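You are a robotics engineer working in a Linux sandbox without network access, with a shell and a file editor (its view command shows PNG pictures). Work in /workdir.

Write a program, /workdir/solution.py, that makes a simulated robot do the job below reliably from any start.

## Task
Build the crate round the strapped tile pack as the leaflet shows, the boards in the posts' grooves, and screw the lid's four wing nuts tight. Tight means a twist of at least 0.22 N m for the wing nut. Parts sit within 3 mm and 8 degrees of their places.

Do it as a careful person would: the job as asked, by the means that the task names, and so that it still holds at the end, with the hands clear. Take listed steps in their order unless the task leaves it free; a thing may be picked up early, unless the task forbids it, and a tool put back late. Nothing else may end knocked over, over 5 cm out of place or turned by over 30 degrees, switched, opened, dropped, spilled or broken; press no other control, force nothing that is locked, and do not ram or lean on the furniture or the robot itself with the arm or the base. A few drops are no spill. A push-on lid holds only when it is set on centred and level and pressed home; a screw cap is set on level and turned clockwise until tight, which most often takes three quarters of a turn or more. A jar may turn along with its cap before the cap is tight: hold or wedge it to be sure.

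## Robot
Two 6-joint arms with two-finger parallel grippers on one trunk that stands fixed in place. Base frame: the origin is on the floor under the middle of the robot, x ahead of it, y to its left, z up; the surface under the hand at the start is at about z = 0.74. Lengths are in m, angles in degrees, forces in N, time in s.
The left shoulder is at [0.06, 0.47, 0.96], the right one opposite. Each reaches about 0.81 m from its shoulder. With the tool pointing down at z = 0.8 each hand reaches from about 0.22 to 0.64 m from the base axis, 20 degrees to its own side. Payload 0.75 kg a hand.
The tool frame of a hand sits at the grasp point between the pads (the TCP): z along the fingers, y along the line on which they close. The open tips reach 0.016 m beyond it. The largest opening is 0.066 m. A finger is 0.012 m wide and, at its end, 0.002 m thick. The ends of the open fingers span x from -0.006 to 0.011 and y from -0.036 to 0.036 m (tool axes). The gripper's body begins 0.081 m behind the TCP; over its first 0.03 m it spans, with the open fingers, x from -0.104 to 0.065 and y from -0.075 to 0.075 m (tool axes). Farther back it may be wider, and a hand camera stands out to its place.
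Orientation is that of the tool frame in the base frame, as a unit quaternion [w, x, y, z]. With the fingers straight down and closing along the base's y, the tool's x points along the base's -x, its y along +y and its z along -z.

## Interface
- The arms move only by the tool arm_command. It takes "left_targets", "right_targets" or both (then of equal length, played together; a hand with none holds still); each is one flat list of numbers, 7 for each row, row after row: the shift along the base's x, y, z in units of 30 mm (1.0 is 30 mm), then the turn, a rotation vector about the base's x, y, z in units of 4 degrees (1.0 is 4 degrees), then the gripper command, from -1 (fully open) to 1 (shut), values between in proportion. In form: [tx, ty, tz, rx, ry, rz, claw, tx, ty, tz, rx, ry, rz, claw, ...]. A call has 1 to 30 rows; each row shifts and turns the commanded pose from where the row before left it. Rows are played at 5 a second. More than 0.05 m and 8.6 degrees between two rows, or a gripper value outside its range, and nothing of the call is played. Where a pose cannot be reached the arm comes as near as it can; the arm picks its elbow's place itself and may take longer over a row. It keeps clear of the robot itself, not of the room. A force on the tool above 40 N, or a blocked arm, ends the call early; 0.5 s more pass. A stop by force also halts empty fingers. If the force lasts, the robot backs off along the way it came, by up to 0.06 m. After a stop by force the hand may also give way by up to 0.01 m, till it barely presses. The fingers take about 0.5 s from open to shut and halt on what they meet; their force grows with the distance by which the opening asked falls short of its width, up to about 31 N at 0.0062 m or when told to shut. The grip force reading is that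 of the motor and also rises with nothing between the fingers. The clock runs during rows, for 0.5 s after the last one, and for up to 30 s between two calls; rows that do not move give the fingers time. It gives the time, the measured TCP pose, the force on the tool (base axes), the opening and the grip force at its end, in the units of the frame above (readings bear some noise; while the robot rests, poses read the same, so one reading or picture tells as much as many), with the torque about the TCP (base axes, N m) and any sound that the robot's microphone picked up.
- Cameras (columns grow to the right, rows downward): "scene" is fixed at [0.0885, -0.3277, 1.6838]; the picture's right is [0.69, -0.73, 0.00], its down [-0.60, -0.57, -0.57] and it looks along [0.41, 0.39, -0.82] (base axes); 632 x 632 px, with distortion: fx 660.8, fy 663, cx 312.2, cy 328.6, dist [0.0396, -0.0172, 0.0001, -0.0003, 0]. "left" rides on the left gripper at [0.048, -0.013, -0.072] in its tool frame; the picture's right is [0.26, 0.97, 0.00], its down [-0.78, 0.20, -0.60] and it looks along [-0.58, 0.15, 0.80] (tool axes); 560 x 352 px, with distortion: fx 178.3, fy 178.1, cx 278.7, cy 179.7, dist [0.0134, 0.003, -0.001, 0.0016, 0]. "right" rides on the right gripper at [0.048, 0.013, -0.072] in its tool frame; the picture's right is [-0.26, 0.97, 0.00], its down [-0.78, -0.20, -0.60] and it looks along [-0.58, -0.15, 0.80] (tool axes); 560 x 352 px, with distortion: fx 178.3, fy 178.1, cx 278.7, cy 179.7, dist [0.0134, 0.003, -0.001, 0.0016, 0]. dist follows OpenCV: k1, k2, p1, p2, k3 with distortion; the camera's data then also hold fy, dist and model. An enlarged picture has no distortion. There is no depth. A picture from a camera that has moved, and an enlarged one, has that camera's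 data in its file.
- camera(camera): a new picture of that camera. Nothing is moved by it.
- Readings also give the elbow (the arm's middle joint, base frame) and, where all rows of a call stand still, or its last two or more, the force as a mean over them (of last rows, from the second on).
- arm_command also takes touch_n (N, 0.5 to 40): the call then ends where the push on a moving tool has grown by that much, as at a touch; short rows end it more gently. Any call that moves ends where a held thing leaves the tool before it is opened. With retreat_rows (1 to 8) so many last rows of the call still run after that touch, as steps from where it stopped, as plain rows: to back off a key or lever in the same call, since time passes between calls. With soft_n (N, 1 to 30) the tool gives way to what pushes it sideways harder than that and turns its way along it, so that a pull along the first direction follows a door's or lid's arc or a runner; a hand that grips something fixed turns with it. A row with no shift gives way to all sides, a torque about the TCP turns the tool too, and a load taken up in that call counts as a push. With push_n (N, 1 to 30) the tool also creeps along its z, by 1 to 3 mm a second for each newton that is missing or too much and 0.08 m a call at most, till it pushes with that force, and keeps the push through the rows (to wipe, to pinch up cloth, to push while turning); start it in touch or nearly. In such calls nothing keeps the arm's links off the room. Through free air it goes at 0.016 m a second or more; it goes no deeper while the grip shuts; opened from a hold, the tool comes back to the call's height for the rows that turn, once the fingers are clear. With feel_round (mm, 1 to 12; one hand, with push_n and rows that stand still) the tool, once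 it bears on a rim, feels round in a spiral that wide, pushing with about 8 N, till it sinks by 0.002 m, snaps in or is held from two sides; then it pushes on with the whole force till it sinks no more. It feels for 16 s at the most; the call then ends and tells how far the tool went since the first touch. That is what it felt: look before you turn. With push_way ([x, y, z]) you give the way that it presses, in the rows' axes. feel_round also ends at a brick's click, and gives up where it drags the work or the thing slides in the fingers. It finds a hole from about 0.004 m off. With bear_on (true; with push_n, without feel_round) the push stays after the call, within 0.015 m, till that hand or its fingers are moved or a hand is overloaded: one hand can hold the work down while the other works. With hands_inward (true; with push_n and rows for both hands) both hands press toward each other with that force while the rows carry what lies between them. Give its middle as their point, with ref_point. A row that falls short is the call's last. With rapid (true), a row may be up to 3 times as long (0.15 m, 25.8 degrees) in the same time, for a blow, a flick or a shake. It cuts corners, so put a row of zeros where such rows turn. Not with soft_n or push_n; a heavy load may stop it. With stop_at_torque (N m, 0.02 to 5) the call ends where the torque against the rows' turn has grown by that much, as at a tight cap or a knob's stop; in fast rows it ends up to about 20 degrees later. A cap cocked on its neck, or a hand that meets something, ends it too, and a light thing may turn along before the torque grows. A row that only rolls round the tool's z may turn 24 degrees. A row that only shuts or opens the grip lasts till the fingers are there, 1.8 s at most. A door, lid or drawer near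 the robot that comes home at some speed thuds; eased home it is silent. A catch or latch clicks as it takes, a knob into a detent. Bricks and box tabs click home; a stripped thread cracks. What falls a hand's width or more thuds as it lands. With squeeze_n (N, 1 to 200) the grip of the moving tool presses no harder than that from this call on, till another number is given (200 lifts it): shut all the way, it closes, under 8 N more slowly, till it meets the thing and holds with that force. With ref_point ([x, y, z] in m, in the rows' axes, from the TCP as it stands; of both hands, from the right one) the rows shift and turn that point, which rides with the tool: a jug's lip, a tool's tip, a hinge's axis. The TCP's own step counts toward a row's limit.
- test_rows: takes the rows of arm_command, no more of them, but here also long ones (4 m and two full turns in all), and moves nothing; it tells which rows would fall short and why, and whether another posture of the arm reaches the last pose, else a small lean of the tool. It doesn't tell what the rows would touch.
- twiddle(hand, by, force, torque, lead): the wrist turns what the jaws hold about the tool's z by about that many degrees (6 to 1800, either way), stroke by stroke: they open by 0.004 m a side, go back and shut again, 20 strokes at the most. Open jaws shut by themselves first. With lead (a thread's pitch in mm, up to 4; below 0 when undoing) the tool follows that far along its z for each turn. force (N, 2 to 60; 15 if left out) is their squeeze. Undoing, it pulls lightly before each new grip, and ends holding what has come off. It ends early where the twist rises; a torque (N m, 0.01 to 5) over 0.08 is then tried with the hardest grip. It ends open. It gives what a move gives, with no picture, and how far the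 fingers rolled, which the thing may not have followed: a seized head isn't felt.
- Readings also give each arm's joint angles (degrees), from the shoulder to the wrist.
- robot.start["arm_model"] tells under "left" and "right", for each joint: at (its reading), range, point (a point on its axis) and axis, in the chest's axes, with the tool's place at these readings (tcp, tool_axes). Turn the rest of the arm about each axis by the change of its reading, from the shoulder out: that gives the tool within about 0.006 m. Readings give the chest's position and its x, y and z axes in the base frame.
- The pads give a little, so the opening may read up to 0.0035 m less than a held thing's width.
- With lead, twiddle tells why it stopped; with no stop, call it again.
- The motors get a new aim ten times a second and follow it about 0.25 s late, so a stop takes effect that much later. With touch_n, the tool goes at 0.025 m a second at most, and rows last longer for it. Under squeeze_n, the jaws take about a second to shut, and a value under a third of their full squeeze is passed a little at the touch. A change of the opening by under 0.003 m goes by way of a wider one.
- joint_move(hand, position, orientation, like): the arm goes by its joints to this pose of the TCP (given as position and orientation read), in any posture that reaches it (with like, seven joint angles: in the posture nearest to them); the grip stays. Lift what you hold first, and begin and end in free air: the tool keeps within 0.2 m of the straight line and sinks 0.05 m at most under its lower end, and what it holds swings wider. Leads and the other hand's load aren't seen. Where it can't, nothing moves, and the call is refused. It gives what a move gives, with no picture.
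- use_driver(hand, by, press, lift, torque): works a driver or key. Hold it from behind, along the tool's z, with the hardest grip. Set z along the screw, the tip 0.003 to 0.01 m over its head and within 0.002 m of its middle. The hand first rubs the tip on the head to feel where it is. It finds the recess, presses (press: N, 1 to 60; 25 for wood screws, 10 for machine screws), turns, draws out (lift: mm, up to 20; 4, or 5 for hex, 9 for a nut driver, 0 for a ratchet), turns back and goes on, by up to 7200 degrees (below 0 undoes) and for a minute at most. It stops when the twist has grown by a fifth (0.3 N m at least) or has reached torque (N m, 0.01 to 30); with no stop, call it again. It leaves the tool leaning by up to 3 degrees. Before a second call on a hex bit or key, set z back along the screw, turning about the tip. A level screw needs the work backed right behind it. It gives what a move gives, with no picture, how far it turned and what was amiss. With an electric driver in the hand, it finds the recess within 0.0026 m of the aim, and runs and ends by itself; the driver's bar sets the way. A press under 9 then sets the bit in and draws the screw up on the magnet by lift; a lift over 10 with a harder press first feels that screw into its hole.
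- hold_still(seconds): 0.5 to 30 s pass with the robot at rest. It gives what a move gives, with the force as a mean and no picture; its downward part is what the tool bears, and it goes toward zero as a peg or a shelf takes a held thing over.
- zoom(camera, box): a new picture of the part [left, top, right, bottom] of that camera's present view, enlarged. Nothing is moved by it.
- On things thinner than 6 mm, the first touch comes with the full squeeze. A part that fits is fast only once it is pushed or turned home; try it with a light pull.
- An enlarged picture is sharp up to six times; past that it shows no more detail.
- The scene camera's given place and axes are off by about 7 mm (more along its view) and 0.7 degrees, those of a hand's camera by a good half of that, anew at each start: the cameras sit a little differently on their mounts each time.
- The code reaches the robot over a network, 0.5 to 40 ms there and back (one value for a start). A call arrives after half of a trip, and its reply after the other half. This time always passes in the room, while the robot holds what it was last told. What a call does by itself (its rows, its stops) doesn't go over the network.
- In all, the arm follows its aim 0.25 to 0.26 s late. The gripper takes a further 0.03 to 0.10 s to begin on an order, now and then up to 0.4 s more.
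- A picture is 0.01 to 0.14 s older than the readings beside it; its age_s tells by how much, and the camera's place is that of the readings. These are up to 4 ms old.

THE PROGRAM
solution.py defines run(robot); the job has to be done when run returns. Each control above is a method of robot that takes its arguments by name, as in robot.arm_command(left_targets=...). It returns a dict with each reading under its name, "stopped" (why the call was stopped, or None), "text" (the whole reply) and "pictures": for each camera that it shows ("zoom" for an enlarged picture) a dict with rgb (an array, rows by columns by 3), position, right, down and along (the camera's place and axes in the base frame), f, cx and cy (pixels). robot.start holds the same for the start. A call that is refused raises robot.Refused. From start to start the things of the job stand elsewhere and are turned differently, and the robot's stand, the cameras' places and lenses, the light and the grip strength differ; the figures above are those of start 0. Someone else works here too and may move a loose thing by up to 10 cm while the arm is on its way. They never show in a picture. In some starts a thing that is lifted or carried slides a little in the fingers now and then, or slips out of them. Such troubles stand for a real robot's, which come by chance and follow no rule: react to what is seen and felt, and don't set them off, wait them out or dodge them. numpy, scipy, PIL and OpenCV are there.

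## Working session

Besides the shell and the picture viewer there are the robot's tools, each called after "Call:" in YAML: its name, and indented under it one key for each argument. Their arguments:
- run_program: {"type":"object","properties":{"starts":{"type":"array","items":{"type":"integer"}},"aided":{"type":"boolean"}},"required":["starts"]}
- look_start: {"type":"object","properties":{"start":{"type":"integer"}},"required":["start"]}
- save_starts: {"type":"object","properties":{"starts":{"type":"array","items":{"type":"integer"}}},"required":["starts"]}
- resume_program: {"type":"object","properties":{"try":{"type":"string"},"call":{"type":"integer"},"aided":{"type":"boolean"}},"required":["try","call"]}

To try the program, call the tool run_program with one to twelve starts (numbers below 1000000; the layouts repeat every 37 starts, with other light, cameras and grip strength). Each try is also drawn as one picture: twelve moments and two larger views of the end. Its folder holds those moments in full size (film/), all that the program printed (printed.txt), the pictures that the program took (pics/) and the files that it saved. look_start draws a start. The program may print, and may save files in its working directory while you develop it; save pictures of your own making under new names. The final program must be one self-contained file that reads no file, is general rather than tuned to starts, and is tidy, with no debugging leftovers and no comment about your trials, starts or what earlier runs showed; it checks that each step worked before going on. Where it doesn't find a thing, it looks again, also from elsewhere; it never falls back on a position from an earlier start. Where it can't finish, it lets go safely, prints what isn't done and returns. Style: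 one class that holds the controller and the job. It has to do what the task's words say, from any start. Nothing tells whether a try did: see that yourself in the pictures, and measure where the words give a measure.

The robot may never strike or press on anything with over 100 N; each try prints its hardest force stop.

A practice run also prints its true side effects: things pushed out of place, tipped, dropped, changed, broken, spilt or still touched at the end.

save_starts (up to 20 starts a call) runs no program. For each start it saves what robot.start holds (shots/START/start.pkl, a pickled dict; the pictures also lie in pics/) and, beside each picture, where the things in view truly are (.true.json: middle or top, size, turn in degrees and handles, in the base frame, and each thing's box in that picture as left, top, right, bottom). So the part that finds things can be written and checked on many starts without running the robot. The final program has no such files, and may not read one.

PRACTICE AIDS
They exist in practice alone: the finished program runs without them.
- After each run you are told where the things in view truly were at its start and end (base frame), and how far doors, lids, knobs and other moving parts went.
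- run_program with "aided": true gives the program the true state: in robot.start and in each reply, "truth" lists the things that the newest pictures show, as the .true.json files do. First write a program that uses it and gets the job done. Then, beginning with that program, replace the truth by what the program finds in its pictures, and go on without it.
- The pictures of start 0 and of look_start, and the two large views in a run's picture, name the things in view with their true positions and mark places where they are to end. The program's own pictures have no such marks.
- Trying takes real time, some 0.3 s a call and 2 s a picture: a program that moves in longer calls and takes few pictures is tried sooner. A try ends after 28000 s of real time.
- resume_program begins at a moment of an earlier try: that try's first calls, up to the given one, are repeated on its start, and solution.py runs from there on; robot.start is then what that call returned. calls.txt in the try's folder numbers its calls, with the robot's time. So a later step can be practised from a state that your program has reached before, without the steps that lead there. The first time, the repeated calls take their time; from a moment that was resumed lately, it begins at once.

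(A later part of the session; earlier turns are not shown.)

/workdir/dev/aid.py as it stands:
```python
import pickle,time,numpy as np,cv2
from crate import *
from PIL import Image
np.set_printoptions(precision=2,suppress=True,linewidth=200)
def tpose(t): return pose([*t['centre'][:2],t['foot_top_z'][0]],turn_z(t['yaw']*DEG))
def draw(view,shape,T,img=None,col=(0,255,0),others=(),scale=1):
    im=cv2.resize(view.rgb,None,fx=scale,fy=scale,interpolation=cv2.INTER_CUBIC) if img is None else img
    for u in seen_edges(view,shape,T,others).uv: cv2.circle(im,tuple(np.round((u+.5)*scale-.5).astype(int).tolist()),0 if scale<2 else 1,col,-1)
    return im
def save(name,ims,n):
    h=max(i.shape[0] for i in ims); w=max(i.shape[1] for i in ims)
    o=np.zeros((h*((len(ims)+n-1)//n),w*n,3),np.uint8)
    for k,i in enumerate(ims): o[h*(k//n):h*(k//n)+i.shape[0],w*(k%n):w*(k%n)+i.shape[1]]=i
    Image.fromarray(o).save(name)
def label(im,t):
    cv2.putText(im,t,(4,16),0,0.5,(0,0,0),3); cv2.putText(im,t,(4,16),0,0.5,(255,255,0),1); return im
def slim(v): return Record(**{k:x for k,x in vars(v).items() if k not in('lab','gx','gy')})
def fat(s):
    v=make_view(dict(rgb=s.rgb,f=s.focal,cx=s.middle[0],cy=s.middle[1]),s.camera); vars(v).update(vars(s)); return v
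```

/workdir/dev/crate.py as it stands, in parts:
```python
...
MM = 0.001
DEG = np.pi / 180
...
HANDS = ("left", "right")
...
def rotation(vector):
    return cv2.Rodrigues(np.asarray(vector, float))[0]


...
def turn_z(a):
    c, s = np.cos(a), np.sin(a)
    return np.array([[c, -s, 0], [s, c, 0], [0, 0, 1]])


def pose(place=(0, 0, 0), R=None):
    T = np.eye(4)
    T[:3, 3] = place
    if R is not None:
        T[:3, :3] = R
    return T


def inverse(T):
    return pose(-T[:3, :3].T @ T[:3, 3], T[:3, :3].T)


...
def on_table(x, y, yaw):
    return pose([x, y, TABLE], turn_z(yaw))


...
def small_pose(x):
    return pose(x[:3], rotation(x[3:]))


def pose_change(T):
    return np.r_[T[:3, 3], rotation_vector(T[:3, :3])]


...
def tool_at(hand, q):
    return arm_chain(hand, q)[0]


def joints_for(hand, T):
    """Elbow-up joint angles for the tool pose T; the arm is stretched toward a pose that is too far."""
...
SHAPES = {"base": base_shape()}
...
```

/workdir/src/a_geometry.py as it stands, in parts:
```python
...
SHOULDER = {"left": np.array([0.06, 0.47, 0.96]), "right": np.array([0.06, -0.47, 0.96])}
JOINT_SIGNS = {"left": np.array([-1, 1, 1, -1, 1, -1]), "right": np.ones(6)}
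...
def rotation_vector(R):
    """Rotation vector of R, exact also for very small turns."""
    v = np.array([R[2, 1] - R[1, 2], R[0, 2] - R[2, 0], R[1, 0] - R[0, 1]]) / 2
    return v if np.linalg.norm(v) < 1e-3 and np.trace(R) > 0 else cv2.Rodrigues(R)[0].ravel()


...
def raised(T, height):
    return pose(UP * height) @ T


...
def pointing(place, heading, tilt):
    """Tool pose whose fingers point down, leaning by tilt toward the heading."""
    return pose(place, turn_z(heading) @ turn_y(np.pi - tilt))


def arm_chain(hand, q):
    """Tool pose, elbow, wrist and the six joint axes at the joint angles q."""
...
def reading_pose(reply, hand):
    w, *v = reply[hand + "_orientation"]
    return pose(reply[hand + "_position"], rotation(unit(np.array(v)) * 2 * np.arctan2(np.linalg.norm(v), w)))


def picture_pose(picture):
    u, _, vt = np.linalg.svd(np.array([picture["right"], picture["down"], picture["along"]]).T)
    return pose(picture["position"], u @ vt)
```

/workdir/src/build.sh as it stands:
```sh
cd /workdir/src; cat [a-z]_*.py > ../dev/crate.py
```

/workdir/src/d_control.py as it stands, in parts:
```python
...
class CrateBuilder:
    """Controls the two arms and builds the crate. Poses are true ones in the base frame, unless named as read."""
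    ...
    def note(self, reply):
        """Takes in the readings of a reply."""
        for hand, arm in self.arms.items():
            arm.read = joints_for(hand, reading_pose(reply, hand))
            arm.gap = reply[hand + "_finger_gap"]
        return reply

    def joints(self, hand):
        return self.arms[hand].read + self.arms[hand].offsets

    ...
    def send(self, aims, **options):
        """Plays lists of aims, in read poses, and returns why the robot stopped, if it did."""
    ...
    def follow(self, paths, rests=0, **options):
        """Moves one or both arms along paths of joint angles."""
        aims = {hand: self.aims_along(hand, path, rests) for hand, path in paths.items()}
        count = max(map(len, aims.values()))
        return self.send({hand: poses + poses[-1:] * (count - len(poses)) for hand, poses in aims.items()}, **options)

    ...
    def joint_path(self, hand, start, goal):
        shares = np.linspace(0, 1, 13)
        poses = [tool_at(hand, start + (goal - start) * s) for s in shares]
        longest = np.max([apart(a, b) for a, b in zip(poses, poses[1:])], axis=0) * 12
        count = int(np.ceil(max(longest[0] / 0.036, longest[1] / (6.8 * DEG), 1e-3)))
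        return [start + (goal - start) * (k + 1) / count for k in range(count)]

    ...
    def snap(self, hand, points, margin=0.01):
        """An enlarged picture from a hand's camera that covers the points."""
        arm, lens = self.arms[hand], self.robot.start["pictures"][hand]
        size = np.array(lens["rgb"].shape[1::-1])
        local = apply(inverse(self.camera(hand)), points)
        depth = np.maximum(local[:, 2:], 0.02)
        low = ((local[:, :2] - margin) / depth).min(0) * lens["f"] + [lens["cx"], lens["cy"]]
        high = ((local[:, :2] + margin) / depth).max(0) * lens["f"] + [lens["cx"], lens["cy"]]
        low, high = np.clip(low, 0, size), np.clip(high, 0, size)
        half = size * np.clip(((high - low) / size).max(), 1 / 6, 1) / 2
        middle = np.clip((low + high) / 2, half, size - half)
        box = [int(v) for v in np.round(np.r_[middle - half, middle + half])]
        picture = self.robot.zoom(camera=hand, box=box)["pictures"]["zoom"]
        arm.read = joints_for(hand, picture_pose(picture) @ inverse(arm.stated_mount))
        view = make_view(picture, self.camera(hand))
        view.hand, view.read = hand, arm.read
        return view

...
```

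Call:
run_program:
  starts: [32,12]
  aided: true

```text
start 32: the program ran to its end; ended at 199 s after 122 calls; force stops 0; side effects: none; picture: runs/008_start32/film.png
truly, at the start (base frame, m): crate base middle [0.546, -0.018, 0.815], turned 92.0 degrees; strapped tile pack middle [0.589, 0.379, 0.79], turned -8.0 degrees; grooved post middle [0.405, -0.02, 0.792], turned -107.0 degrees; grooved post middle [0.586, 0.321, 0.792], turned 16.0 degrees; grooved post middle [0.312, 0.187, 0.792], turned -35.0 degrees; grooved post middle [0.374, 0.225, 0.792], turned -140.0 degrees; long side board middle [0.618, 0.184, 0.774], turned -67.0 degrees; long side board middle [0.655, 0.2, 0.774], turned -67.0 degrees; long side board middle [0.692, 0.215, 0.774], turned -67.0 degrees; long side board middle [0.729, 0.231, 0.774], turned -67.0 degrees; short side board middle [0.368, -0.272, 0.774], turned -10.0 degrees; short side board middle [0.376, -0.233, 0.774], turned -10.0 degrees; short side board middle [0.383, -0.193, 0.774], turned -10.0 degrees; short side board middle [0.39, -0.154, 0.774], turned -10.0 degrees; crate lid middle [0.577, -0.263, 0.756], turned -79.0 degrees; wing nut middle [0.34, -0.052, 0.75], turned 116.0 degrees
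truly, at the end (base frame, m): crate base middle [0.546, -0.018, 0.815], turned 92.0 degrees; strapped tile pack middle [0.589, 0.379, 0.79], turned -8.0 degrees; grooved post middle [0.405, -0.02, 0.792], turned -107.0 degrees; grooved post middle [0.586, 0.321, 0.792], turned 16.0 degrees; grooved post middle [0.312, 0.187, 0.792], turned -35.0 degrees; grooved post middle [0.374, 0.225, 0.792], turned -140.0 degrees; long side board middle [0.618, 0.184, 0.774], turned -67.0 degrees; long side board middle [0.655, 0.2, 0.774], turned -67.0 degrees; long side board middle [0.692, 0.215, 0.774], turned -67.0 degrees; long side board middle [0.729, 0.231, 0.774], turned -67.0 degrees; short side board middle [0.368, -0.272, 0.774], turned -10.0 degrees; short side board middle [0.376, -0.233, 0.774], turned -10.0 degrees; short side board middle [0.383, -0.193, 0.774], turned -10.0 degrees; short side board middle [0.39, -0.154, 0.774], turned -10.0 degrees; crate lid middle [0.577, -0.263, 0.756], turned -79.0 degrees; wing nut middle [0.34, -0.052, 0.75], turned 116.0 degrees
.04] [-0.1  0.1  0. ] [-0.51  0.56 -0.21]
[-0.01 -0.05  0.09 -0.34 -1.58  0.14] [-4.78 -1.44  2.19  0.38  0.13  0.16]
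right 0 None True z1.115 [40.41  2.67 77.94  0.61 82.56 -2.06] [0.2 0.2 0.3] [-0.18 -0.5   0.1 ]
right 1 None True z1.170 [ 78.28  -3.4   81.13 -38.29  97.05 -12.01] [-0.2 -0.3  0.1] [-0.25 -0.66  0.06]
right 2 None True z1.036 [ 77.31  26.61  73.74 -56.25  84.98 -35.53] [0.4 0.9 0.1] [ 0.16 -0.77 -0.02]
right 3 None True z1.047 [ 51.21 -27.   126.38 -21.51  48.22  -6.12] [-0.  -0.3 -0.3] [-0.07 -0.57  0.16]
right 4 None True z1.134 [ 6.99 -0.16 82.36 33.34 94.3  -5.  ] [ 0.2 -0.   0.3] [ 0.03 -0.26 -0.22]
right 5 None True z1.011 [ 8.24 21.39 85.4  54.45 79.85 22.7 ] [-0.1  0.1 -2.3] [-0.16 -0.53  0.08]
right 6 None True z1.119 [ 33.54  33.01  31.28  17.5  108.24  39.26] [-0.1  0.7 -0.2] [-0.03 -0.34  0.15]
right 7 None True z1.017 [41.6  25.   64.18 -1.7  77.81 -5.14] [-0.2 -0.   0.2] [-0.14 -0.2   0.15]
[-0.69  0.33 -0.52  0.52  1.23 -0.73] [ 1.62  2.13 -4.11  0.06  0.43  0.28]
[0.84 1.56 1.33 0.85 0.71 1.49 0.69 0.75 1.17 1.54 1.42 0.95 0.89 0.74 0.69 1.15] [ 2.52 -4.57  0.  ]
settle 0.25 [-0.41  0.69  1.28] [-0.14 -0.36  0.05  0.21  0.06 -0.19]
settle 0.25 [1.95 0.11 1.51] [ 0.51 -0.11 -0.19 -0.2  -0.14  0.35]
settle 0.25 [ 0.74  0.71 -0.03] [ 0.34 -0.04  0.04 -0.13 -0.04  0.32]
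settle 0.25 [-1.23 -0.01  0.05] [-0.35 -0.08  0.05  0.16  0.13 -0.4 ]
settle 0.4 [-1.57 -1.99  0.04] [-0.49 -0.   -0.    0.29 -0.14 -0.42]
settle 0.4 [ 0.08 -0.88  0.15] [ 0.02  0.06 -0.11 -0.19 -0.05  0.06]
settle 0.4 [-0.42  0.82 -1.38] [-0.05 -0.01  0.29  0.15 -0.14 -0.08]
settle 0.4 [-0.62  0.92 -0.98] [-0.06 -0.07  0.28  0.15 -0.08 -0.1 ]
settle 0.52 [ 0.22  1.16 -5.61] [ 0.18  0.7  -0.14 -0.21  0.38  0.19]
settle 0.52 [0.21 1.15 0.17] [ 0.06 -0.24  0.38  0.11 -0.18  0.07]
settle 0.52 [-1.82 -0.95 -4.05] [-0.11  0.16  0.5  -0.29 -0.38  0.05]
settle 0.52 [ 0.93  2.35 -0.13] [ 0.22 -0.26  0.48  0.07 -0.16 -0.02]
settle 0.62 [-0.77 -0.62 -4.89] [-0.05  0.25  0.44 -0.17 -0.5  -0.11]
settle 0.62 [ 0.4  -0.84  0.44] [-0.09  0.04 -0.08  0.26 -0.2   0.13]
settle 0.62 [-0.66  1.45 -0.31] [ 0.02 -0.04 -0.02  0.08  0.53 -0.07]
settle 0.62 [-0.08 -0.14 -0.99] [-0.01  0.17 -0.17  0.    0.19  0.24]
settle 0.7 [ 0.36 -0.33  0.25] [-0.07  0.08 -0.15  0.37 -0.02 -0.8 ]
settle 0.7 [-0.5   0.   -2.65] [ 0.01 -0.06  0.63 -0.24 -0.56  0.48]
settle 0.7 [-0.39 -0.09 -2.25] [ 0.04 -0.04  0.52 -0.36 -0.5   0.06]
settle 0.7 [-0.02 -0.81  1.65] [-0.01  0.11 -0.47 -0.16  0.27 -0.24]

start 12: the program crashed; ended at 55 s after 37 calls; force stops 0; side effects: none; picture: runs/008_start12/film.png
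truly, at the start (base frame, m): crate base middle [0.37, 0.119, 0.815], turned 148.0 degrees; strapped tile pack middle [0.406, 0.474, 0.79], turned -30.0 degrees; grooved post middle [0.279, 0.336, 0.792], turned 93.0 degrees; grooved post middle [0.662, 0.362, 0.792], turned 84.0 degrees; grooved post middle [0.546, 0.12, 0.792], turned -59.0 degrees; grooved post middle [0.277, 0.543, 0.792], turned -81.0 degrees; long side board middle [0.356, 0.323, 0.774], turned -85.0 degrees; long side board middle [0.395, 0.326, 0.774], turned -85.0 degrees; long side board middle [0.435, 0.329, 0.774], turned -85.0 degrees; long side board middle [0.475, 0.333, 0.774], turned -85.0 degrees; short side board middle [0.303, -0.234, 0.774], turned 0.0 degrees; short side board middle [0.302, -0.194, 0.774], turned 0.0 degrees; short side board middle [0.302, -0.154, 0.774], turned 0.0 degrees; short side board middle [0.302, -0.114, 0.774], turned 0.0 degrees; crate lid middle [0.471, -0.162, 0.756], turned -93.0 degrees; wing nut middle [0.29, -0.411, 0.75], turned -14.0 degrees
truly, at the end (base frame, m): crate base middle [0.37, 0.119, 0.815], turned 148.0 degrees; strapped tile pack middle [0.406, 0.474, 0.79], turned -30.0 degrees; grooved post middle [0.279, 0.336, 0.792], turned 93.0 degrees; grooved post middle [0.662, 0.362, 0.792], turned 84.0 degrees; grooved post middle [0.546, 0.12, 0.792], turned -59.0 degrees; grooved post middle [0.277, 0.543, 0.792], turned -81.0 degrees; long side board middle [0.356, 0.323, 0.774], turned -85.0 degrees; long side board middle [0.395, 0.326, 0.774], turned -85.0 degrees; long side board middle [0.435, 0.329, 0.774], turned -85.0 degrees; long side board middle [0.475, 0.333, 0.774], turned -85.0 degrees; short side board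 middle [0.303, -0.234, 0.774], turned 0.0 degrees; short side board middle [0.302, -0.194, 0.774], turned 0.0 degrees; short side board middle [0.302, -0.154, 0.774], turned 0.0 degrees; short side board middle [0.302, -0.114, 0.774], turned 0.0 degrees; crate lid middle [0.471, -0.162, 0.756], turned -93.0 degrees; wing nut middle [0.29, -0.411, 0.75], turned -14.0 degrees
left 0 None True z1.093 [-46.74  13.06  66.88   0.2  106.15   1.86] [ 0.1 -0.1  0.1] [-0.3   0.15 -0.37]
left 1 None True z1.151 [-82.47   1.91  76.31  32.96 109.22  23.41] [-0.1  0.1  0. ] [-0.22  1.13 -0.2 ]
left 2 None True z1.009 [-82.25  31.01  67.83  45.24 100.36  61.  ] [ 0.2 -0.4  0.1] [ 0.55  1.43 -0.11]
left 3 None True z1.021 [-56.38 -18.96 119.96  14.68  61.94  13.7 ] [-0.1  0.1 -0.1] [-0.65  0.97  0.06]
left 4 None True z1.112 [-15.29   6.17  77.25 -27.91 108.    -6.45] [0.1 0.  0.2] [-0.19 -0.51 -0.19]
left 5 None True z0.995 [-15.55  25.73  78.51 -42.71  96.88 -49.6 ] [-0.1  0.  -0.3] [ 0.97 -0.54  0.26]
left 6 None True z1.105 [-40.3   46.85  11.44 -20.14 137.73 -49.74] [-0.   0.   0.1] [ 0.39 -0.66  0.01]
Traceback (most recent call last):
  File "solution.py", line 28, in run
    q0=c.joints(h); c.follow({h:[q0+s*DEG*0.7*i for i in (1,2,3)]},rests=1)
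                    ~~~~~~~~^^^^^^^^^^^^^^^^^^^^^^^^^^^^^^^^^^^^^^^^^^^^^^^
  File "/workdir/dev/crate.py", line 419, in follow
    return self.send({hand: poses + poses[-1:] * (count - len(poses)) for hand, poses in aims.items()}, **options)
           ~~~~~~~~~^^^^^^^^^^^^^^^^^^^^^^^^^^^^^^^^^^^^^^^^^^^^^^^^^^^^^^^^^^^^^^^^^^^^^^^^^^^^^^^^^^^^^^^^^^^^^^
  File "/workdir/dev/crate.py", line 396, in send
    reply = self.note(self.robot.arm_command(**targets, **options))
                      ~~~~~~~~~~~~~~~~~~~~~~^^^^^^^^^^^^^^^^^^^^^^
Refused: row 1 steps farther than a row can; nothing moved
```

```bash
cd /workdir/dev; python - <<'E'
from aid import *
data,chk,S,arms,base=pickle.load(open('../runs/008_start32/data.pkl','rb'))
for a,b in zip(data[::2],data[1::2]): print(a[0],(a[2]/DEG).round(0),'+',a[3]/DEG,'-',b[3]/DEG,'w',(a[3]-b[3])/2/DEG)
for h,r0,r1,r2 in chk: 
    A=tool_at(h,r1);B=tool_at(h,r2); print(h,(B-A)[:3,3]/MM,pose_change(inverse(A)@B)/([MM]*3+[DEG]*3))
E
```

```text
left [-41.   2.  82.   1.  81.   4.] + [ 0.12  0.53 -0.51  0.1   0.19  0.16] - [ 0.15 -1.76 -0.62 -0.24 -0.57  0.26] w [-0.01  1.15  0.06  0.17  0.38 -0.05]
left [-79.  -2.  83.  41.  98.  13.] + [ 0.16  0.    0.07  0.26  0.33 -0.02] - [-0.15 -1.97 -0.43  0.05 -0.46 -0.37] w [0.16 0.99 0.25 0.11 0.4  0.18]
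left [-78.  28.  75.  59.  86.  35.] + [ 0.27 -0.36  0.02  0.24  0.23  0.55] - [ 0.   -2.88 -0.52  0.04 -0.24 -0.07] w [0.14 1.26 0.27 0.1  0.24 0.31]
left [-52. -29. 129.  24.  50.   8.] + [ 0.06  0.59 -0.04  0.38 -0.03 -0.26] - [-0.27 -1.07 -1.04  0.28 -0.17 -0.47] w [0.17 0.83 0.5  0.05 0.07 0.1 ]
left [ -6.   1.  84. -32.  96.   9.] + [ 0.21 -0.26  0.21 -0.12  0.3   0.29] - [-0.22 -2.09 -0.45 -0.4  -0.3   0.1 ] w [0.21 0.91 0.33 0.14 0.3  0.1 ]
left [ -8.  22.  90. -53.  80. -16.] + [ 0.15 -0.07 -0.36 -0.21  0.57 -0.  ] - [-0.22 -2.68 -0.62 -0.53 -0.18 -0.26] w [0.18 1.31 0.13 0.16 0.38 0.13]
left [-33.  32.  37. -15. 107. -36.] + [-0.05 -0.1  -0.39  0.12  0.07  0.25] - [-0.22 -2.09 -1.12 -0.42  0.25 -0.27] w [ 0.09  1.    0.37  0.27 -0.09  0.26]
left [-42.  24.  70.   4.  75.   7.] + [ 0.29  0.01 -0.63  0.02  0.73  0.38] - [ 0.02 -2.34 -0.86 -0.31 -0.6   0.24] w [0.14 1.18 0.11 0.17 0.67 0.07]
right [42.  4. 81.  4. 85. -0.] + [ 0.25 -0.19 -0.2   0.23  0.5   0.01] - [-0.1  -1.9  -0.89 -0.16 -0.33 -0.27] w [0.17 0.86 0.35 0.19 0.42 0.14]
right [ 80.  -1.  83. -36.  99. -10.] + [ 0.03  0.02 -0.01 -0.02  0.21  0.23] - [-0.12 -1.44 -0.89 -0.52 -0.45  0.08] w [0.08 0.73 0.44 0.25 0.33 0.08]
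right [ 79.  29.  75. -54.  87. -34.] + [ 0.14 -0.58  0.81 -0.22  0.07  0.59] - [-0.23 -2.57 -0.59 -0.52 -0.26  0.02] w [0.18 0.99 0.7  0.15 0.17 0.28]
right [ 54. -27. 128. -19.  51.  -4.] + [ 0.01  0.09  0.08  0.12  0.15 -0.13] - [-0.38 -0.93 -0.81  0.21 -0.61 -0.31] w [ 0.19  0.51  0.44 -0.04  0.38  0.09]
right [ 9.  2. 84. 35. 96. -3.] + [ 0.3   0.25 -0.34  0.38  0.54  0.06] - [-0.3  -1.24 -1.78  0.13  0.12  0.13] w [ 0.3   0.74  0.72  0.12  0.21 -0.03]
right [11. 23. 88. 56. 81. 25.] + [ 0.1   0.28 -0.52  0.48  0.7   0.24] - [-0.11 -2.33 -0.73  0.17 -0.1  -0.14] w [0.11 1.3  0.11 0.16 0.4  0.19]
right [ 36.  36.  33.  19. 111.  42.] + [ 0.05 -0.42 -0.05  0.26  0.01 -0.09] - [-0.3  -3.49  1.63 -0.2  -1.25 -0.55] w [ 0.18  1.53 -0.84  0.23  0.63  0.23]
right [44. 28. 65.  0. 80. -3.] + [ 0.05 -0.68  0.54  0.14 -0.17 -0.15] - [-0.35 -2.7  -0.46  0.21 -0.08 -0.35] w [ 0.2   1.01  0.5  -0.04 -0.05  0.1 ]
left [-47. -19. 120.   2.  83.   2.] + [-0.02  0.27 -0.02  0.36  0.42  0.37] - [ 0.03 -1.65 -0.64 -0.12 -0.3   0.12] w [-0.03  0.96  0.31  0.24  0.36  0.12]
left [-49.  12.  97.   2.  78. -88.] + [ 0.13  0.2  -0.26  0.12  0.47  0.39] - [-0.07 -2.14 -0.96 -0.17 -0.22 -0.05] w [0.1  1.17 0.35 0.14 0.35 0.22]
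left [-48.  37.  59.   2.  91.   2.] + [ 0.19  0.1  -0.66  0.16  0.56  0.51] - [-0.07 -2.66 -0.78 -0.22 -0.11 -0.07] w [0.13 1.38 0.06 0.19 0.34 0.29]
left [-48.  38.  61.   2.  58.   2.] + [-0.01  0.08 -0.71  0.2   0.48  0.43] - [-0.25 -2.81 -1.39 -0.04 -0.1  -0.18] w [0.12 1.45 0.34 0.12 0.29 0.31]
left [-48.  48.  49.   2.  45.   2.] + [ 0.15  0.25 -1.69 -0.2   0.76  0.36] - [-0.08 -2.78 -1.46 -0.55 -0.    0.18] w [ 0.11  1.51 -0.11  0.17  0.38  0.09]
left [ 0.41 -0.12  0.36] [-0.47  0.2  -0.22  0.09  0.02  0.06]
left [ 0.89 -0.17  0.66] [-0.26  1.09  0.04 -0.05  0.05  0.03]
left [ 1.18 -0.15  1.12] [ 0.74  1.41  0.35 -0.    0.1   0.11]
left [0.79 0.35 0.24] [0.02 0.88 0.16 0.08 0.09 0.03]
left [ 0.35 -0.06 -0.  ] [-0.35  0.07  0.02  0.08  0.14  0.08]
left [ 0.06 -0.69  0.36] [ 0.22 -0.67  0.33  0.07  0.08  0.06]
left [ 0.09 -0.26  0.47] [-0.1  -0.39 -0.37  0.12  0.02  0.11]
left [0.7  0.03 0.37] [-0.51  0.56 -0.21 -0.02  0.09  0.11]
right [ 0.48 -0.23 -0.04] [-0.18 -0.5   0.1   0.01  0.08 -0.04]
right [0.57 0.19 0.37] [-0.25 -0.66  0.06  0.01  0.02  0.05]
right [0.42 0.33 0.57] [ 0.16 -0.77 -0.02  0.01  0.1   0.03]
right [ 0.56 -0.16  0.15] [-0.07 -0.57  0.16 -0.11  0.11 -0.01]
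right [ 0.04 -0.34  0.05] [ 0.03 -0.26 -0.22 -0.    0.08  0.04]
right [-0.15 -0.28 -0.46] [-0.16 -0.53  0.08  0.04  0.04 -0.03]
right [ 0.02 -0.28 -0.25] [-0.03 -0.34  0.15  0.01 -0.01  0.  ]
right [ 0.27 -0.02 -0.1 ] [-0.14 -0.2   0.15  0.03 -0.   -0.02]
```

View /workdir/runs/008_start32/cal.png

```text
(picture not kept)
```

```bash
cd /workdir/dev; cat > t5.py <<'E'
from aid import *
from scipy.optimize import least_squares
data,chk,S,arms,base=pickle.load(open('../runs/008_start32/data.pkl','rb'))
true=on_table(0.546,-0.018,92*DEG); mid=pose(SHAPES['base'].centre)
for src in 'pic','read','mix':
  for fs in (1e-5,0.03):
    Q=[]
    for s,(h,r0,r1,r2) in zip(S,chk):
        Q.append(r2 if src=='pic' else r1 if src=='read' else joints_for(h,pose(tool_at(h,r1)[:3,3],tool_at(h,r2)[:3,:3])))
    spread=np.r_[np.tile([3*DEG]*6+[4*MM,4*MM,8*MM]+[0.45*DEG]*3,2),0.02,0.02,0.1,fs,fs]
    def f(x,raw=False):
        T=true@pose([*x[24:26],0],turn_z(x[26]))@mid; e=[]
        for s,q in zip(S,Q):
            k=HANDS.index(s.hand); own=x[12*k:]; M=s.M@mid; M[2,3]*=1+x[27+k]
            seen=tool_at(s.hand,q+own[:6])@arms[s.hand].stated_mount@small_pose(own[6:12])@M
            d=pose_change(inverse(seen)@T); e.append(d/([MM]*3+[DEG]*3) if raw else s.weight@d)
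        return np.array(e) if raw else np.r_[np.ravel(e),x/spread]
    r=least_squares(f,np.zeros(29),x_scale=spread); x=r.x
    print(src,fs,'cost %.1f'%(2*r.cost),np.sqrt((f(x,1)**2).mean(0)),'base',x[24:26]/MM,x[26]/DEG,'f%',x[27:]*100)
    for k in(0,12): print('    ',x[k:k+6]/DEG,x[k+6:k+9]/MM,x[k+9:k+12]/DEG)
for h in HANDS:
    A=[];b=[]
    for hh,r0,r1,r2 in chk:
        if hh==h:
            T1=tool_at(h,r1); C=tool_at(h,r2)@arms[h].stated_mount
            A.append(np.c_[T1[:3,:3],np.eye(3)]); b.append(C[:3,3]-T1[:3,3])
    A=np.vstack(A);b=np.concatenate(b); x=np.linalg.lstsq(A,b,rcond=None)[0]; print(h,x/MM,(A@x-b).std()/MM)
E
python t5.py
```

```text
pic 1e-05 cost 24.4 [0.17 0.23 0.27 0.06 0.06 0.03] base [-4.67 -2.36] -0.7342801423755587 f% [-0. -0.]
     [-0.3  -0.02  0.07 -0.34 -1.56  0.17] [-4.69 -1.43  1.92] [0.36 0.13 0.16]
     [-0.69  0.33 -0.51  0.52  1.23 -0.73] [ 1.63  2.13 -4.11] [0.06 0.43 0.28]
pic 0.03 cost 23.5 [0.17 0.2  0.24 0.06 0.05 0.03] base [-4.65 -2.34] -0.73186725678856 f% [-0.22 -0.05]
     [-0.3  -0.01  0.05 -0.34 -1.55  0.16] [-4.69 -1.55  2.79] [0.35 0.13 0.16]
     [-0.69  0.33 -0.52  0.52  1.24 -0.73] [ 1.63  2.1  -3.93] [0.06 0.43 0.28]
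read 1e-05 cost 49.1 [0.18 0.28 0.36 0.06 0.06 0.04] base [-3.85 -0.82] -0.6808187532561703 f% [-0. -0.]
     [-0.37 -0.1   0.12 -0.26 -1.58  0.13] [-4.26 -1.89  1.07] [0.48 0.06 0.11]
     [-0.52  0.25 -0.39  0.43  1.22 -0.62] [ 1.26  2.36 -4.23] [0.11 0.5  0.33]
read 0.03 cost 48.3 [0.2  0.24 0.3  0.07 0.06 0.04] base [-3.84 -0.79] -0.6803016209733631 f% [-0.17 -0.14]
     [-0.37 -0.09  0.11 -0.26 -1.57  0.13] [-4.26 -1.98  1.72] [0.47 0.06 0.1 ]
     [-0.52  0.26 -0.4   0.43  1.22 -0.62] [ 1.27  2.29 -3.69] [0.1  0.5  0.33]
mix 1e-05 cost 27.2 [0.12 0.28 0.27 0.07 0.06 0.03] base [-3.89 -1.57] -0.684173500257886 f% [-0. -0.]
     [-0.3  -0.05  0.06 -0.34 -1.56  0.13] [-4.2  -2.03  1.35] [0.36 0.13 0.15]
     [-0.59  0.34 -0.53  0.51  1.23 -0.68] [ 1.25  2.09 -4.09] [0.06 0.44 0.29]
mix 0.03 cost 26.4 [0.12 0.24 0.24 0.07 0.07 0.03] base [-3.88 -1.55] -0.6822997913819007 f% [-0.2  -0.08]
     [-0.3  -0.03  0.04 -0.33 -1.56  0.13] [-4.2  -2.14  2.14] [0.35 0.12 0.15]
     [-0.59  0.34 -0.54  0.51  1.23 -0.68] [ 1.25  2.05 -3.81] [0.06 0.44 0.29]
left [ 48.44 -12.8  -72.66   0.79  -0.67   0.33] 0.1259382915138226
right [ 48.08  12.86 -72.25  -0.     0.09   0.14] 0.13440334460058087
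```

```bash
cd /workdir/dev; cat >> t5.py <<'E'
C=np.linalg.inv(r.jac.T@r.jac); sd=np.sqrt(np.diag(C)); print(sd[:6]/DEG,sd[6:9]/MM,sd[9:12]/DEG,sd[24:26]/MM,sd[26]/DEG)
E
python t5.py | tail -1
cd ../src; python - <<'E'
s=open('a_geometry.py').read()
s=s.replace('''def picture_pose(''','''def reading_joints(reply, hand):
    """Joint angles that agree best with both the angles and the tool pose of a reply."""
    q = np.delete(reply[hand + "_joint angles"], 2) * DEG * JOINT_SIGNS[hand]
    T, elbow, wrist, axes = arm_chain(hand, q)
    read = reading_pose(reply, hand)
    levers = T[:3, 3] - np.array([SHOULDER[hand]] * 2 + [elbow] + [wrist] * 3)
    slopes = np.vstack([10 * np.cross(axes, levers).T, axes.T, np.eye(6)])
    errors = np.r_[10 * (read - T)[:3, 3], rotation_vector(read[:3, :3] @ T[:3, :3].T), np.zeros(6)]
    return q + np.linalg.lstsq(slopes, errors, rcond=None)[0]


def picture_pose(''')
open('a_geometry.py','w').write(s)
s=open('d_control.py').read()
s=s.replace("arm.read = joints_for(hand, reading_pose(reply, hand))","arm.read = reading_joints(reply, hand)")
s=s.replace('''        arm.read = joints_for(hand, picture_pose(picture) @ inverse(arm.stated_mount))\n''','')
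open('d_control.py','w').write(s)
E
sh build.sh
cat > ../solution.py <<'E'
import sys; sys.path.insert(0,'/workdir/dev')
from aid import *
def run(robot):
    c=CrateBuilder(robot); h='left'; arm=c.arms[h]
    c.follow({'right':c.joint_path('right',c.joints('right'),joints_for('right',pointing([0.26,-0.62,1.08],-35*DEG,0)))})
    def jm(q,tag):
        T=tool_at(h,q); turn=rotation_vector(T[:3,:3]); a=np.linalg.norm(turn); t0=c.t
        r=robot.joint_move(hand=h,position=T[:3,3].tolist(),orientation=[float(np.cos(a/2)),*(turn/a*np.sin(a/2)).tolist()],like=np.insert(q*JOINT_SIGNS[h]/DEG,2,0).tolist())
        c.note(r); arm.aim=T; c.t=r['time']; print(tag,(q-arm.read)/DEG,'t %.1f'%(c.t-t0))
    c.t=0
    for r,z,tilt in [(0.45,0.98,0),(0.62,0.98,30)]:
        T=pointing(np.r_[SHOULDER[h][:2]+r*turn_z(-50*DEG)[:2,0],z],-50*DEG,tilt*DEG); q=joints_for(h,T)
        jm(q,'go')
        for s in(1,-1):
            for d in(1.5,1.5,0.7,0.7,0.1,0.1,0.1,0.1): q=q+s*d*DEG; jm(q,'%+.1f'%(s*d))
        for k in range(4):
            T=raised(arm.aim,-0.003); c.send({h:[T]}); print('dn',(joints_for(h,T)-arm.read)/DEG)
        for s in(1,-1):
            for d in(1.5,1.5,0.7,0.7,0.3,0.3,0.3,0.3): q=joints_for(h,arm.aim)+s*d*DEG; c.send({h:[tool_at(h,q)]}); print('ac%+.1f'%(s*d),(q-arm.read)/DEG)
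E
```

```text
[0.04 0.1  0.11 0.03 0.06 0.45] [0.53 0.38 1.18] [0.07 0.27 0.36] [0.53 0.42] 0.056535474202545094
```

Call:
run_program:
  starts: [32]
  aided: true

```text
start 32: the program ran to its end; ended at 60 s after 75 calls; force stops 0; side effects: none; picture: runs/009_start32/film.png
truly, at the start (base frame, m): crate base middle [0.546, -0.018, 0.815], turned 92.0 degrees; strapped tile pack middle [0.589, 0.379, 0.79], turned -8.0 degrees; grooved post middle [0.405, -0.02, 0.792], turned -107.0 degrees; grooved post middle [0.586, 0.321, 0.792], turned 16.0 degrees; grooved post middle [0.312, 0.187, 0.792], turned -35.0 degrees; grooved post middle [0.374, 0.225, 0.792], turned -140.0 degrees; long side board middle [0.618, 0.184, 0.774], turned -67.0 degrees; long side board middle [0.655, 0.2, 0.774], turned -67.0 degrees; long side board middle [0.692, 0.215, 0.774], turned -67.0 degrees; long side board middle [0.729, 0.231, 0.774], turned -67.0 degrees; short side board middle [0.368, -0.272, 0.774], turned -10.0 degrees; short side board middle [0.376, -0.233, 0.774], turned -10.0 degrees; short side board middle [0.383, -0.193, 0.774], turned -10.0 degrees; short side board middle [0.39, -0.154, 0.774], turned -10.0 degrees; crate lid middle [0.577, -0.263, 0.756], turned -79.0 degrees; wing nut middle [0.34, -0.052, 0.75], turned 116.0 degrees
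truly, at the end (base frame, m): crate base middle [0.544, -0.021, 0.815], turned 93.0 degrees; strapped tile pack middle [0.589, 0.379, 0.79], turned -8.0 degrees; grooved post middle [0.405, -0.02, 0.792], turned -107.0 degrees; grooved post middle [0.586, 0.321, 0.792], turned 16.0 degrees; grooved post middle [0.312, 0.187, 0.792], turned -35.0 degrees; grooved post middle [0.374, 0.225, 0.792], turned -140.0 degrees; long side board middle [0.618, 0.184, 0.774], turned -67.0 degrees; long side board middle [0.655, 0.2, 0.774], turned -67.0 degrees; long side board middle [0.692, 0.215, 0.774], turned -67.0 degrees; long side board middle [0.729, 0.231, 0.774], turned -67.0 degrees; short side board middle [0.368, -0.272, 0.774], turned -10.0 degrees; short side board middle [0.376, -0.233, 0.774], turned -10.0 degrees; short side board middle [0.383, -0.193, 0.774], turned -10.0 degrees; short side board middle [0.39, -0.154, 0.774], turned -10.0 degrees; crate lid middle [0.577, -0.263, 0.756], turned -79.0 degrees; wing nut middle [0.34, -0.052, 0.75], turned 116.0 degrees
.02 -0.1  -0.27 -0.03]
dn [-0.02 -2.07  0.05 -0.08 -0.3  -0.08]
ac+1.5 [ 0.17 -0.53 -0.17  0.35  0.4   0.03]
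ac+1.5 [ 0.12  0.04 -0.16  0.2   0.3   0.44]
ac+0.7 [ 0.12  0.12 -0.24  0.1   0.4   0.06]
ac+0.7 [ 0.22 -0.11  0.06  0.12  0.3   0.4 ]
ac+0.3 [ 0.03 -0.12 -0.08  0.18  0.38 -0.12]
ac+0.3 [ 0.15 -0.22 -0.04  0.03  0.38  0.13]
ac+0.3 [ 0.17 -0.12 -0.17  0.23  0.35  0.28]
ac+0.3 [ 0.02 -0.13 -0.04  0.39  0.39  0.21]
ac-1.5 [-0.3  -1.61 -0.95  0.   -0.19 -0.61]
ac-1.5 [-0.07 -2.12 -1.33 -0.03 -0.22 -0.18]
ac-0.7 [ 0.06 -2.14 -1.23 -0.33 -0.15 -0.14]
ac-0.7 [-0.04 -2.34 -0.84 -0.29 -0.28 -0.29]
ac-0.3 [-0.13 -2.34 -0.86 -0.18 -0.22 -0.07]
ac-0.3 [-0.22 -2.37 -0.88 -0.23 -0.17 -0.29]
ac-0.3 [-0.29 -2.54 -0.66 -0.04 -0.45 -0.41]
ac-0.3 [-0.06 -2.4  -0.84 -0.27 -0.09 -0.31]
go [ 0.01 -0.27 -0.97  0.11 -0.58  0.11] t 15.9
+1.5 [ 0.16 -0.38  0.35  0.01 -0.15  0.31] t 0.8
+1.5 [ 0.15 -0.39  0.3   0.14 -0.07  0.36] t 0.7
+0.7 [ 0.22 -0.1  -0.34  0.01  0.4   0.6 ] t 0.8
+0.7 [ 0.2  -0.31  0.12  0.02  0.12  0.05] t 0.7
+0.1 [ 0.08 -0.26 -0.18  0.15  0.17  0.02] t 0.8
+0.1 [ 0.1  -0.35 -0.17 -0.07  0.18  0.02] t 0.7
+0.1 [ 0.13 -0.42 -0.04  0.02 -0.04  0.  ] t 0.7
+0.1 [ 0.11 -0.33 -0.26  0.12  0.21  0.05] t 0.7
-1.5 [-0.23 -1.82 -0.78  0.12 -0.38 -0.67] t 0.8
-1.5 [-0.11 -2.84 -1.08 -0.38 -0.22  0.01] t 0.7
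-0.7 [-0.11 -2.87 -0.88 -0.09 -0.14 -0.19] t 0.8
-0.7 [-0.2  -2.9  -0.98 -0.01 -0.15 -0.38] t 0.7
-0.1 [-0.13 -2.92 -0.58 -0.09 -0.34 -0.27] t 0.8
-0.1 [-0.05 -3.02 -0.59 -0.14 -0.49 -0.28] t 0.7
-0.1 [-0.17 -2.74 -0.67  0.22 -0.05 -0.39] t 0.7
-0.1 [-0.17 -2.82 -0.41  0.06 -0.45 -0.38] t 0.7
dn [-0.13 -2.71  0.12  0.03 -0.85 -0.38]
dn [-0.13 -2.62  0.57  0.05 -0.83 -0.36]
dn [-0.11 -2.57  0.62  0.05 -0.95 -0.35]
dn [-0.11 -2.47  0.77  0.02 -1.03 -0.4 ]
ac+1.5 [ 0.23 -0.94  0.9   0.11 -0.31  0.24]
ac+1.5 [-0.06 -0.68  0.83  0.29 -0.67 -0.09]
ac+0.7 [ 0.18 -0.97  1.51  0.02 -1.06  0.35]
ac+0.7 [ 0.08 -0.84  1.28  0.08 -0.59 -0.07]
ac+0.3 [ 0.07 -0.71  0.96  0.1  -0.31  0.04]
ac+0.3 [ 0.26 -0.65  0.79 -0.06 -0.37  0.31]
ac+0.3 [ 0.27 -0.48  0.66 -0.16 -0.28  0.45]
ac+0.3 [ 0.2  -0.33  0.21  0.07 -0.09  0.18]
ac-1.5 [-0.11 -1.99 -1.3  -0.32 -0.09 -0.08]
ac-1.5 [-0.34 -2.96 -0.25 -0.   -0.93 -0.69]
ac-0.7 [-0.37 -3.31 -0.2  -0.29 -0.82 -0.44]
ac-0.7 [-0.12 -3.37  0.31 -0.08 -1.09 -0.42]
ac-0.3 [ 0.03 -3.16  0.03 -0.07 -0.56  0.21]
ac-0.3 [ 0.17 -3.19 -0.29 -0.48 -0.46  0.32]
ac-0.3 [ 0.1  -3.25 -0.32 -0.4  -0.72  0.21]
ac-0.3 [-0.04 -2.86 -0.57 -0.27 -0.39  0.02]
```

```bash
cd /workdir; cat runs/009_start32/printed.txt
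```

```text
go [ 0.24 -0.3  -0.17 -0.08 -0.4   0.38] t 5.9
+1.5 [ 0.16 -0.25  0.18  0.09  0.1   0.24] t 0.8
+1.5 [ 0.2  -0.05  0.03  0.12  0.41  0.1 ] t 0.8
+0.7 [ 0.12 -0.11 -0.04  0.08  0.31  0.32] t 0.7
+0.7 [ 0.17 -0.12  0.12  0.01  0.31  0.26] t 0.7
+0.1 [ 0.13 -0.26  0.1   0.12  0.09  0.24] t 0.8
+0.1 [ 0.11 -0.21 -0.11  0.19  0.21  0.21] t 0.7
+0.1 [ 0.04 -0.11 -0.07  0.26  0.27  0.18] t 0.7
+0.1 [ 0.08 -0.21 -0.03  0.29  0.07 -0.2 ] t 0.7
-1.5 [-0.09 -1.75 -1.01 -0.19  0.01 -0.02] t 0.8
-1.5 [-0.24 -2.56 -0.68 -0.03 -0.38 -0.65] t 0.8
-0.7 [-0.18 -2.32 -0.99  0.03  0.1  -0.37] t 0.7
-0.7 [-0.21 -2.5  -0.86 -0.12 -0.27 -0.16] t 0.7
-0.1 [-0.08 -2.43 -0.53 -0.21 -0.18 -0.14] t 0.8
-0.1 [-0.07 -2.43 -0.65 -0.29 -0.2  -0.2 ] t 0.7
-0.1 [ 0.05 -2.55 -0.61 -0.41 -0.28 -0.13] t 0.7
-0.1 [-0.06 -2.56 -0.55 -0.07 -0.36 -0.05] t 0.7
dn [-0.03 -2.43 -0.09 -0.08 -0.31 -0.04]
dn [-0.04 -2.33  0.27 -0.1  -0.36 -0.04]
dn [-0.03 -2.15 -0.02 -0.1  -0.27 -0.03]
dn [-0.02 -2.07  0.05 -0.08 -0.3  -0.08]
ac+1.5 [ 0.17 -0.53 -0.17  0.35  0.4   0.03]
ac+1.5 [ 0.12  0.04 -0.16  0.2   0.3   0.44]
ac+0.7 [ 0.12  0.12 -0.24  0.1   0.4   0.06]
ac+0.7 [ 0.22 -0.11  0.06  0.12  0.3   0.4 ]
ac+0.3 [ 0.03 -0.12 -0.08  0.18  0.38 -0.12]
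ac+0.3 [ 0.15 -0.22 -0.04  0.03  0.38  0.13]
ac+0.3 [ 0.17 -0.12 -0.17  0.23  0.35  0.28]
ac+0.3 [ 0.02 -0.13 -0.04  0.39  0.39  0.21]
ac-1.5 [-0.3  -1.61 -0.95  0.   -0.19 -0.61]
ac-1.5 [-0.07 -2.12 -1.33 -0.03 -0.22 -0.18]
ac-0.7 [ 0.06 -2.14 -1.23 -0.33 -0.15 -0.14]
ac-0.7 [-0.04 -2.34 -0.84 -0.29 -0.28 -0.29]
ac-0.3 [-0.13 -2.34 -0.86 -0.18 -0.22 -0.07]
ac-0.3 [-0.22 -2.37 -0.88 -0.23 -0.17 -0.29]
ac-0.3 [-0.29 -2.54 -0.66 -0.04 -0.45 -0.41]
ac-0.3 [-0.06 -2.4  -0.84 -0.27 -0.09 -0.31]
go [ 0.01 -0.27 -0.97  0.11 -0.58  0.11] t 15.9
+1.5 [ 0.16 -0.38  0.35  0.01 -0.15  0.31] t 0.8
+1.5 [ 0.15 -0.39  0.3   0.14 -0.07  0.36] t 0.7
+0.7 [ 0.22 -0.1  -0.34  0.01  0.4   0.6 ] t 0.8
+0.7 [ 0.2  -0.31  0.12  0.02  0.12  0.05] t 0.7
+0.1 [ 0.08 -0.26 -0.18  0.15  0.17  0.02] t 0.8
+0.1 [ 0.1  -0.35 -0.17 -0.07  0.18  0.02] t 0.7
+0.1 [ 0.13 -0.42 -0.04  0.02 -0.04  0.  ] t 0.7
+0.1 [ 0.11 -0.33 -0.26  0.12  0.21  0.05] t 0.7
-1.5 [-0.23 -1.82 -0.78  0.12 -0.38 -0.67] t 0.8
-1.5 [-0.11 -2.84 -1.08 -0.38 -0.22  0.01] t 0.7
-0.7 [-0.11 -2.87 -0.88 -0.09 -0.14 -0.19] t 0.8
-0.7 [-0.2  -2.9  -0.98 -0.01 -0.15 -0.38] t 0.7
-0.1 [-0.13 -2.92 -0.58 -0.09 -0.34 -0.27] t 0.8
-0.1 [-0.05 -3.02 -0.59 -0.14 -0.49 -0.28] t 0.7
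-0.1 [-0.17 -2.74 -0.67  0.22 -0.05 -0.39] t 0.7
-0.1 [-0.17 -2.82 -0.41  0.06 -0.45 -0.38] t 0.7
dn [-0.13 -2.71  0.12  0.03 -0.85 -0.38]
dn [-0.13 -2.62  0.57  0.05 -0.83 -0.36]
dn [-0.11 -2.57  0.62  0.05 -0.95 -0.35]
dn [-0.11 -2.47  0.77  0.02 -1.03 -0.4 ]
ac+1.5 [ 0.23 -0.94  0.9   0.11 -0.31  0.24]
ac+1.5 [-0.06 -0.68  0.83  0.29 -0.67 -0.09]
ac+0.7 [ 0.18 -0.97  1.51  0.02 -1.06  0.35]
ac+0.7 [ 0.08 -0.84  1.28  0.08 -0.59 -0.07]
ac+0.3 [ 0.07 -0.71  0.96  0.1  -0.31  0.04]
ac+0.3 [ 0.26 -0.65  0.79 -0.06 -0.37  0.31]
ac+0.3 [ 0.27 -0.48  0.66 -0.16 -0.28  0.45]
ac+0.3 [ 0.2  -0.33  0.21  0.07 -0.09  0.18]
ac-1.5 [-0.11 -1.99 -1.3  -0.32 -0.09 -0.08]
ac-1.5 [-0.34 -2.96 -0.25 -0.   -0.93 -0.69]
ac-0.7 [-0.37 -3.31 -0.2  -0.29 -0.82 -0.44]
ac-0.7 [-0.12 -3.37  0.31 -0.08 -1.09 -0.42]
ac-0.3 [ 0.03 -3.16  0.03 -0.07 -0.56  0.21]
ac-0.3 [ 0.17 -3.19 -0.29 -0.48 -0.46  0.32]
ac-0.3 [ 0.1  -3.25 -0.32 -0.4  -0.72  0.21]
ac-0.3 [-0.04 -2.86 -0.57 -0.27 -0.39  0.02]
```

```bash
cd /workdir; cat > solution.py <<'E'
import sys; sys.path.insert(0,'/workdir/dev')
from aid import *
def run(robot):
    c=CrateBuilder(robot); h='left'; arm=c.arms[h]; log={}
    c.follow({'right':c.joint_path('right',c.joints('right'),joints_for('right',pointing([0.26,-0.62,1.08],-35*DEG,0)))})
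    T=pointing([0.42,0.2,1.03],-40*DEG,0); c.follow({h:c.joint_path(h,c.joints(h),joints_for(h,T))})
    for tag,step in [('roll',[0,0,0,0,0,0.06*DEG]),('z',[0,0,-0.00025,0,0,0]),('x',[0.00025,0,0,0,0,0]),('y',[0,0.00025,0,0,0,0]),('rx',[0,0,0,0.06*DEG,0,0])]:
        step=np.array(step); L=[]
        def mv(k):
            T=arm.aim; return pose(T[:3,3]+step[:3]*k,rotation(step[3:]*k)@T[:3,:3])
        c.send({h:[mv(-50),mv(-100),mv(-50),mv(0),mv(0)]})
        for i in range(36):
            c.send({h:[mv(1)]}); L.append((arm.aim,arm.read))
        log[tag]=L
    pickle.dump(log,open('data.pkl','wb'))
E
```

```text
(no output)
```

Call:
run_program:
  starts: [12]
  aided: true

```text
start 12: the program ran to its end; ended at 141 s after 187 calls; force stops 0; side effects: none; picture: runs/010_start12/film.png
truly, at the start (base frame, m): crate base middle [0.37, 0.119, 0.815], turned 148.0 degrees; strapped tile pack middle [0.406, 0.474, 0.79], turned -30.0 degrees; grooved post middle [0.279, 0.336, 0.792], turned 93.0 degrees; grooved post middle [0.662, 0.362, 0.792], turned 84.0 degrees; grooved post middle [0.546, 0.12, 0.792], turned -59.0 degrees; grooved post middle [0.277, 0.543, 0.792], turned -81.0 degrees; long side board middle [0.356, 0.323, 0.774], turned -85.0 degrees; long side board middle [0.395, 0.326, 0.774], turned -85.0 degrees; long side board middle [0.435, 0.329, 0.774], turned -85.0 degrees; long side board middle [0.475, 0.333, 0.774], turned -85.0 degrees; short side board middle [0.303, -0.234, 0.774], turned 0.0 degrees; short side board middle [0.302, -0.194, 0.774], turned 0.0 degrees; short side board middle [0.302, -0.154, 0.774], turned 0.0 degrees; short side board middle [0.302, -0.114, 0.774], turned 0.0 degrees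; crate lid middle [0.471, -0.162, 0.756], turned -93.0 degrees; wing nut middle [0.29, -0.411, 0.75], turned -14.0 degrees
truly, at the end (base frame, m): crate base middle [0.37, 0.119, 0.815], turned 148.0 degrees; strapped tile pack middle [0.406, 0.474, 0.79], turned -30.0 degrees; grooved post middle [0.279, 0.336, 0.792], turned 93.0 degrees; grooved post middle [0.662, 0.362, 0.792], turned 84.0 degrees; grooved post middle [0.546, 0.12, 0.792], turned -59.0 degrees; grooved post middle [0.277, 0.543, 0.792], turned -81.0 degrees; long side board middle [0.356, 0.323, 0.774], turned -85.0 degrees; long side board middle [0.395, 0.326, 0.774], turned -85.0 degrees; long side board middle [0.435, 0.329, 0.774], turned -85.0 degrees; long side board middle [0.475, 0.333, 0.774], turned -85.0 degrees; short side board middle [0.303, -0.234, 0.774], turned 0.0 degrees; short side board middle [0.302, -0.194, 0.774], turned 0.0 degrees; short side board middle [0.302, -0.154, 0.774], turned 0.0 degrees; short side board middle [0.302, -0.114, 0.774], turned 0.0 degrees; crate lid middle [0.471, -0.162, 0.756], turned -93.0 degrees; wing nut middle [0.356, -0.328, 0.75], turned 166.0 degrees
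```

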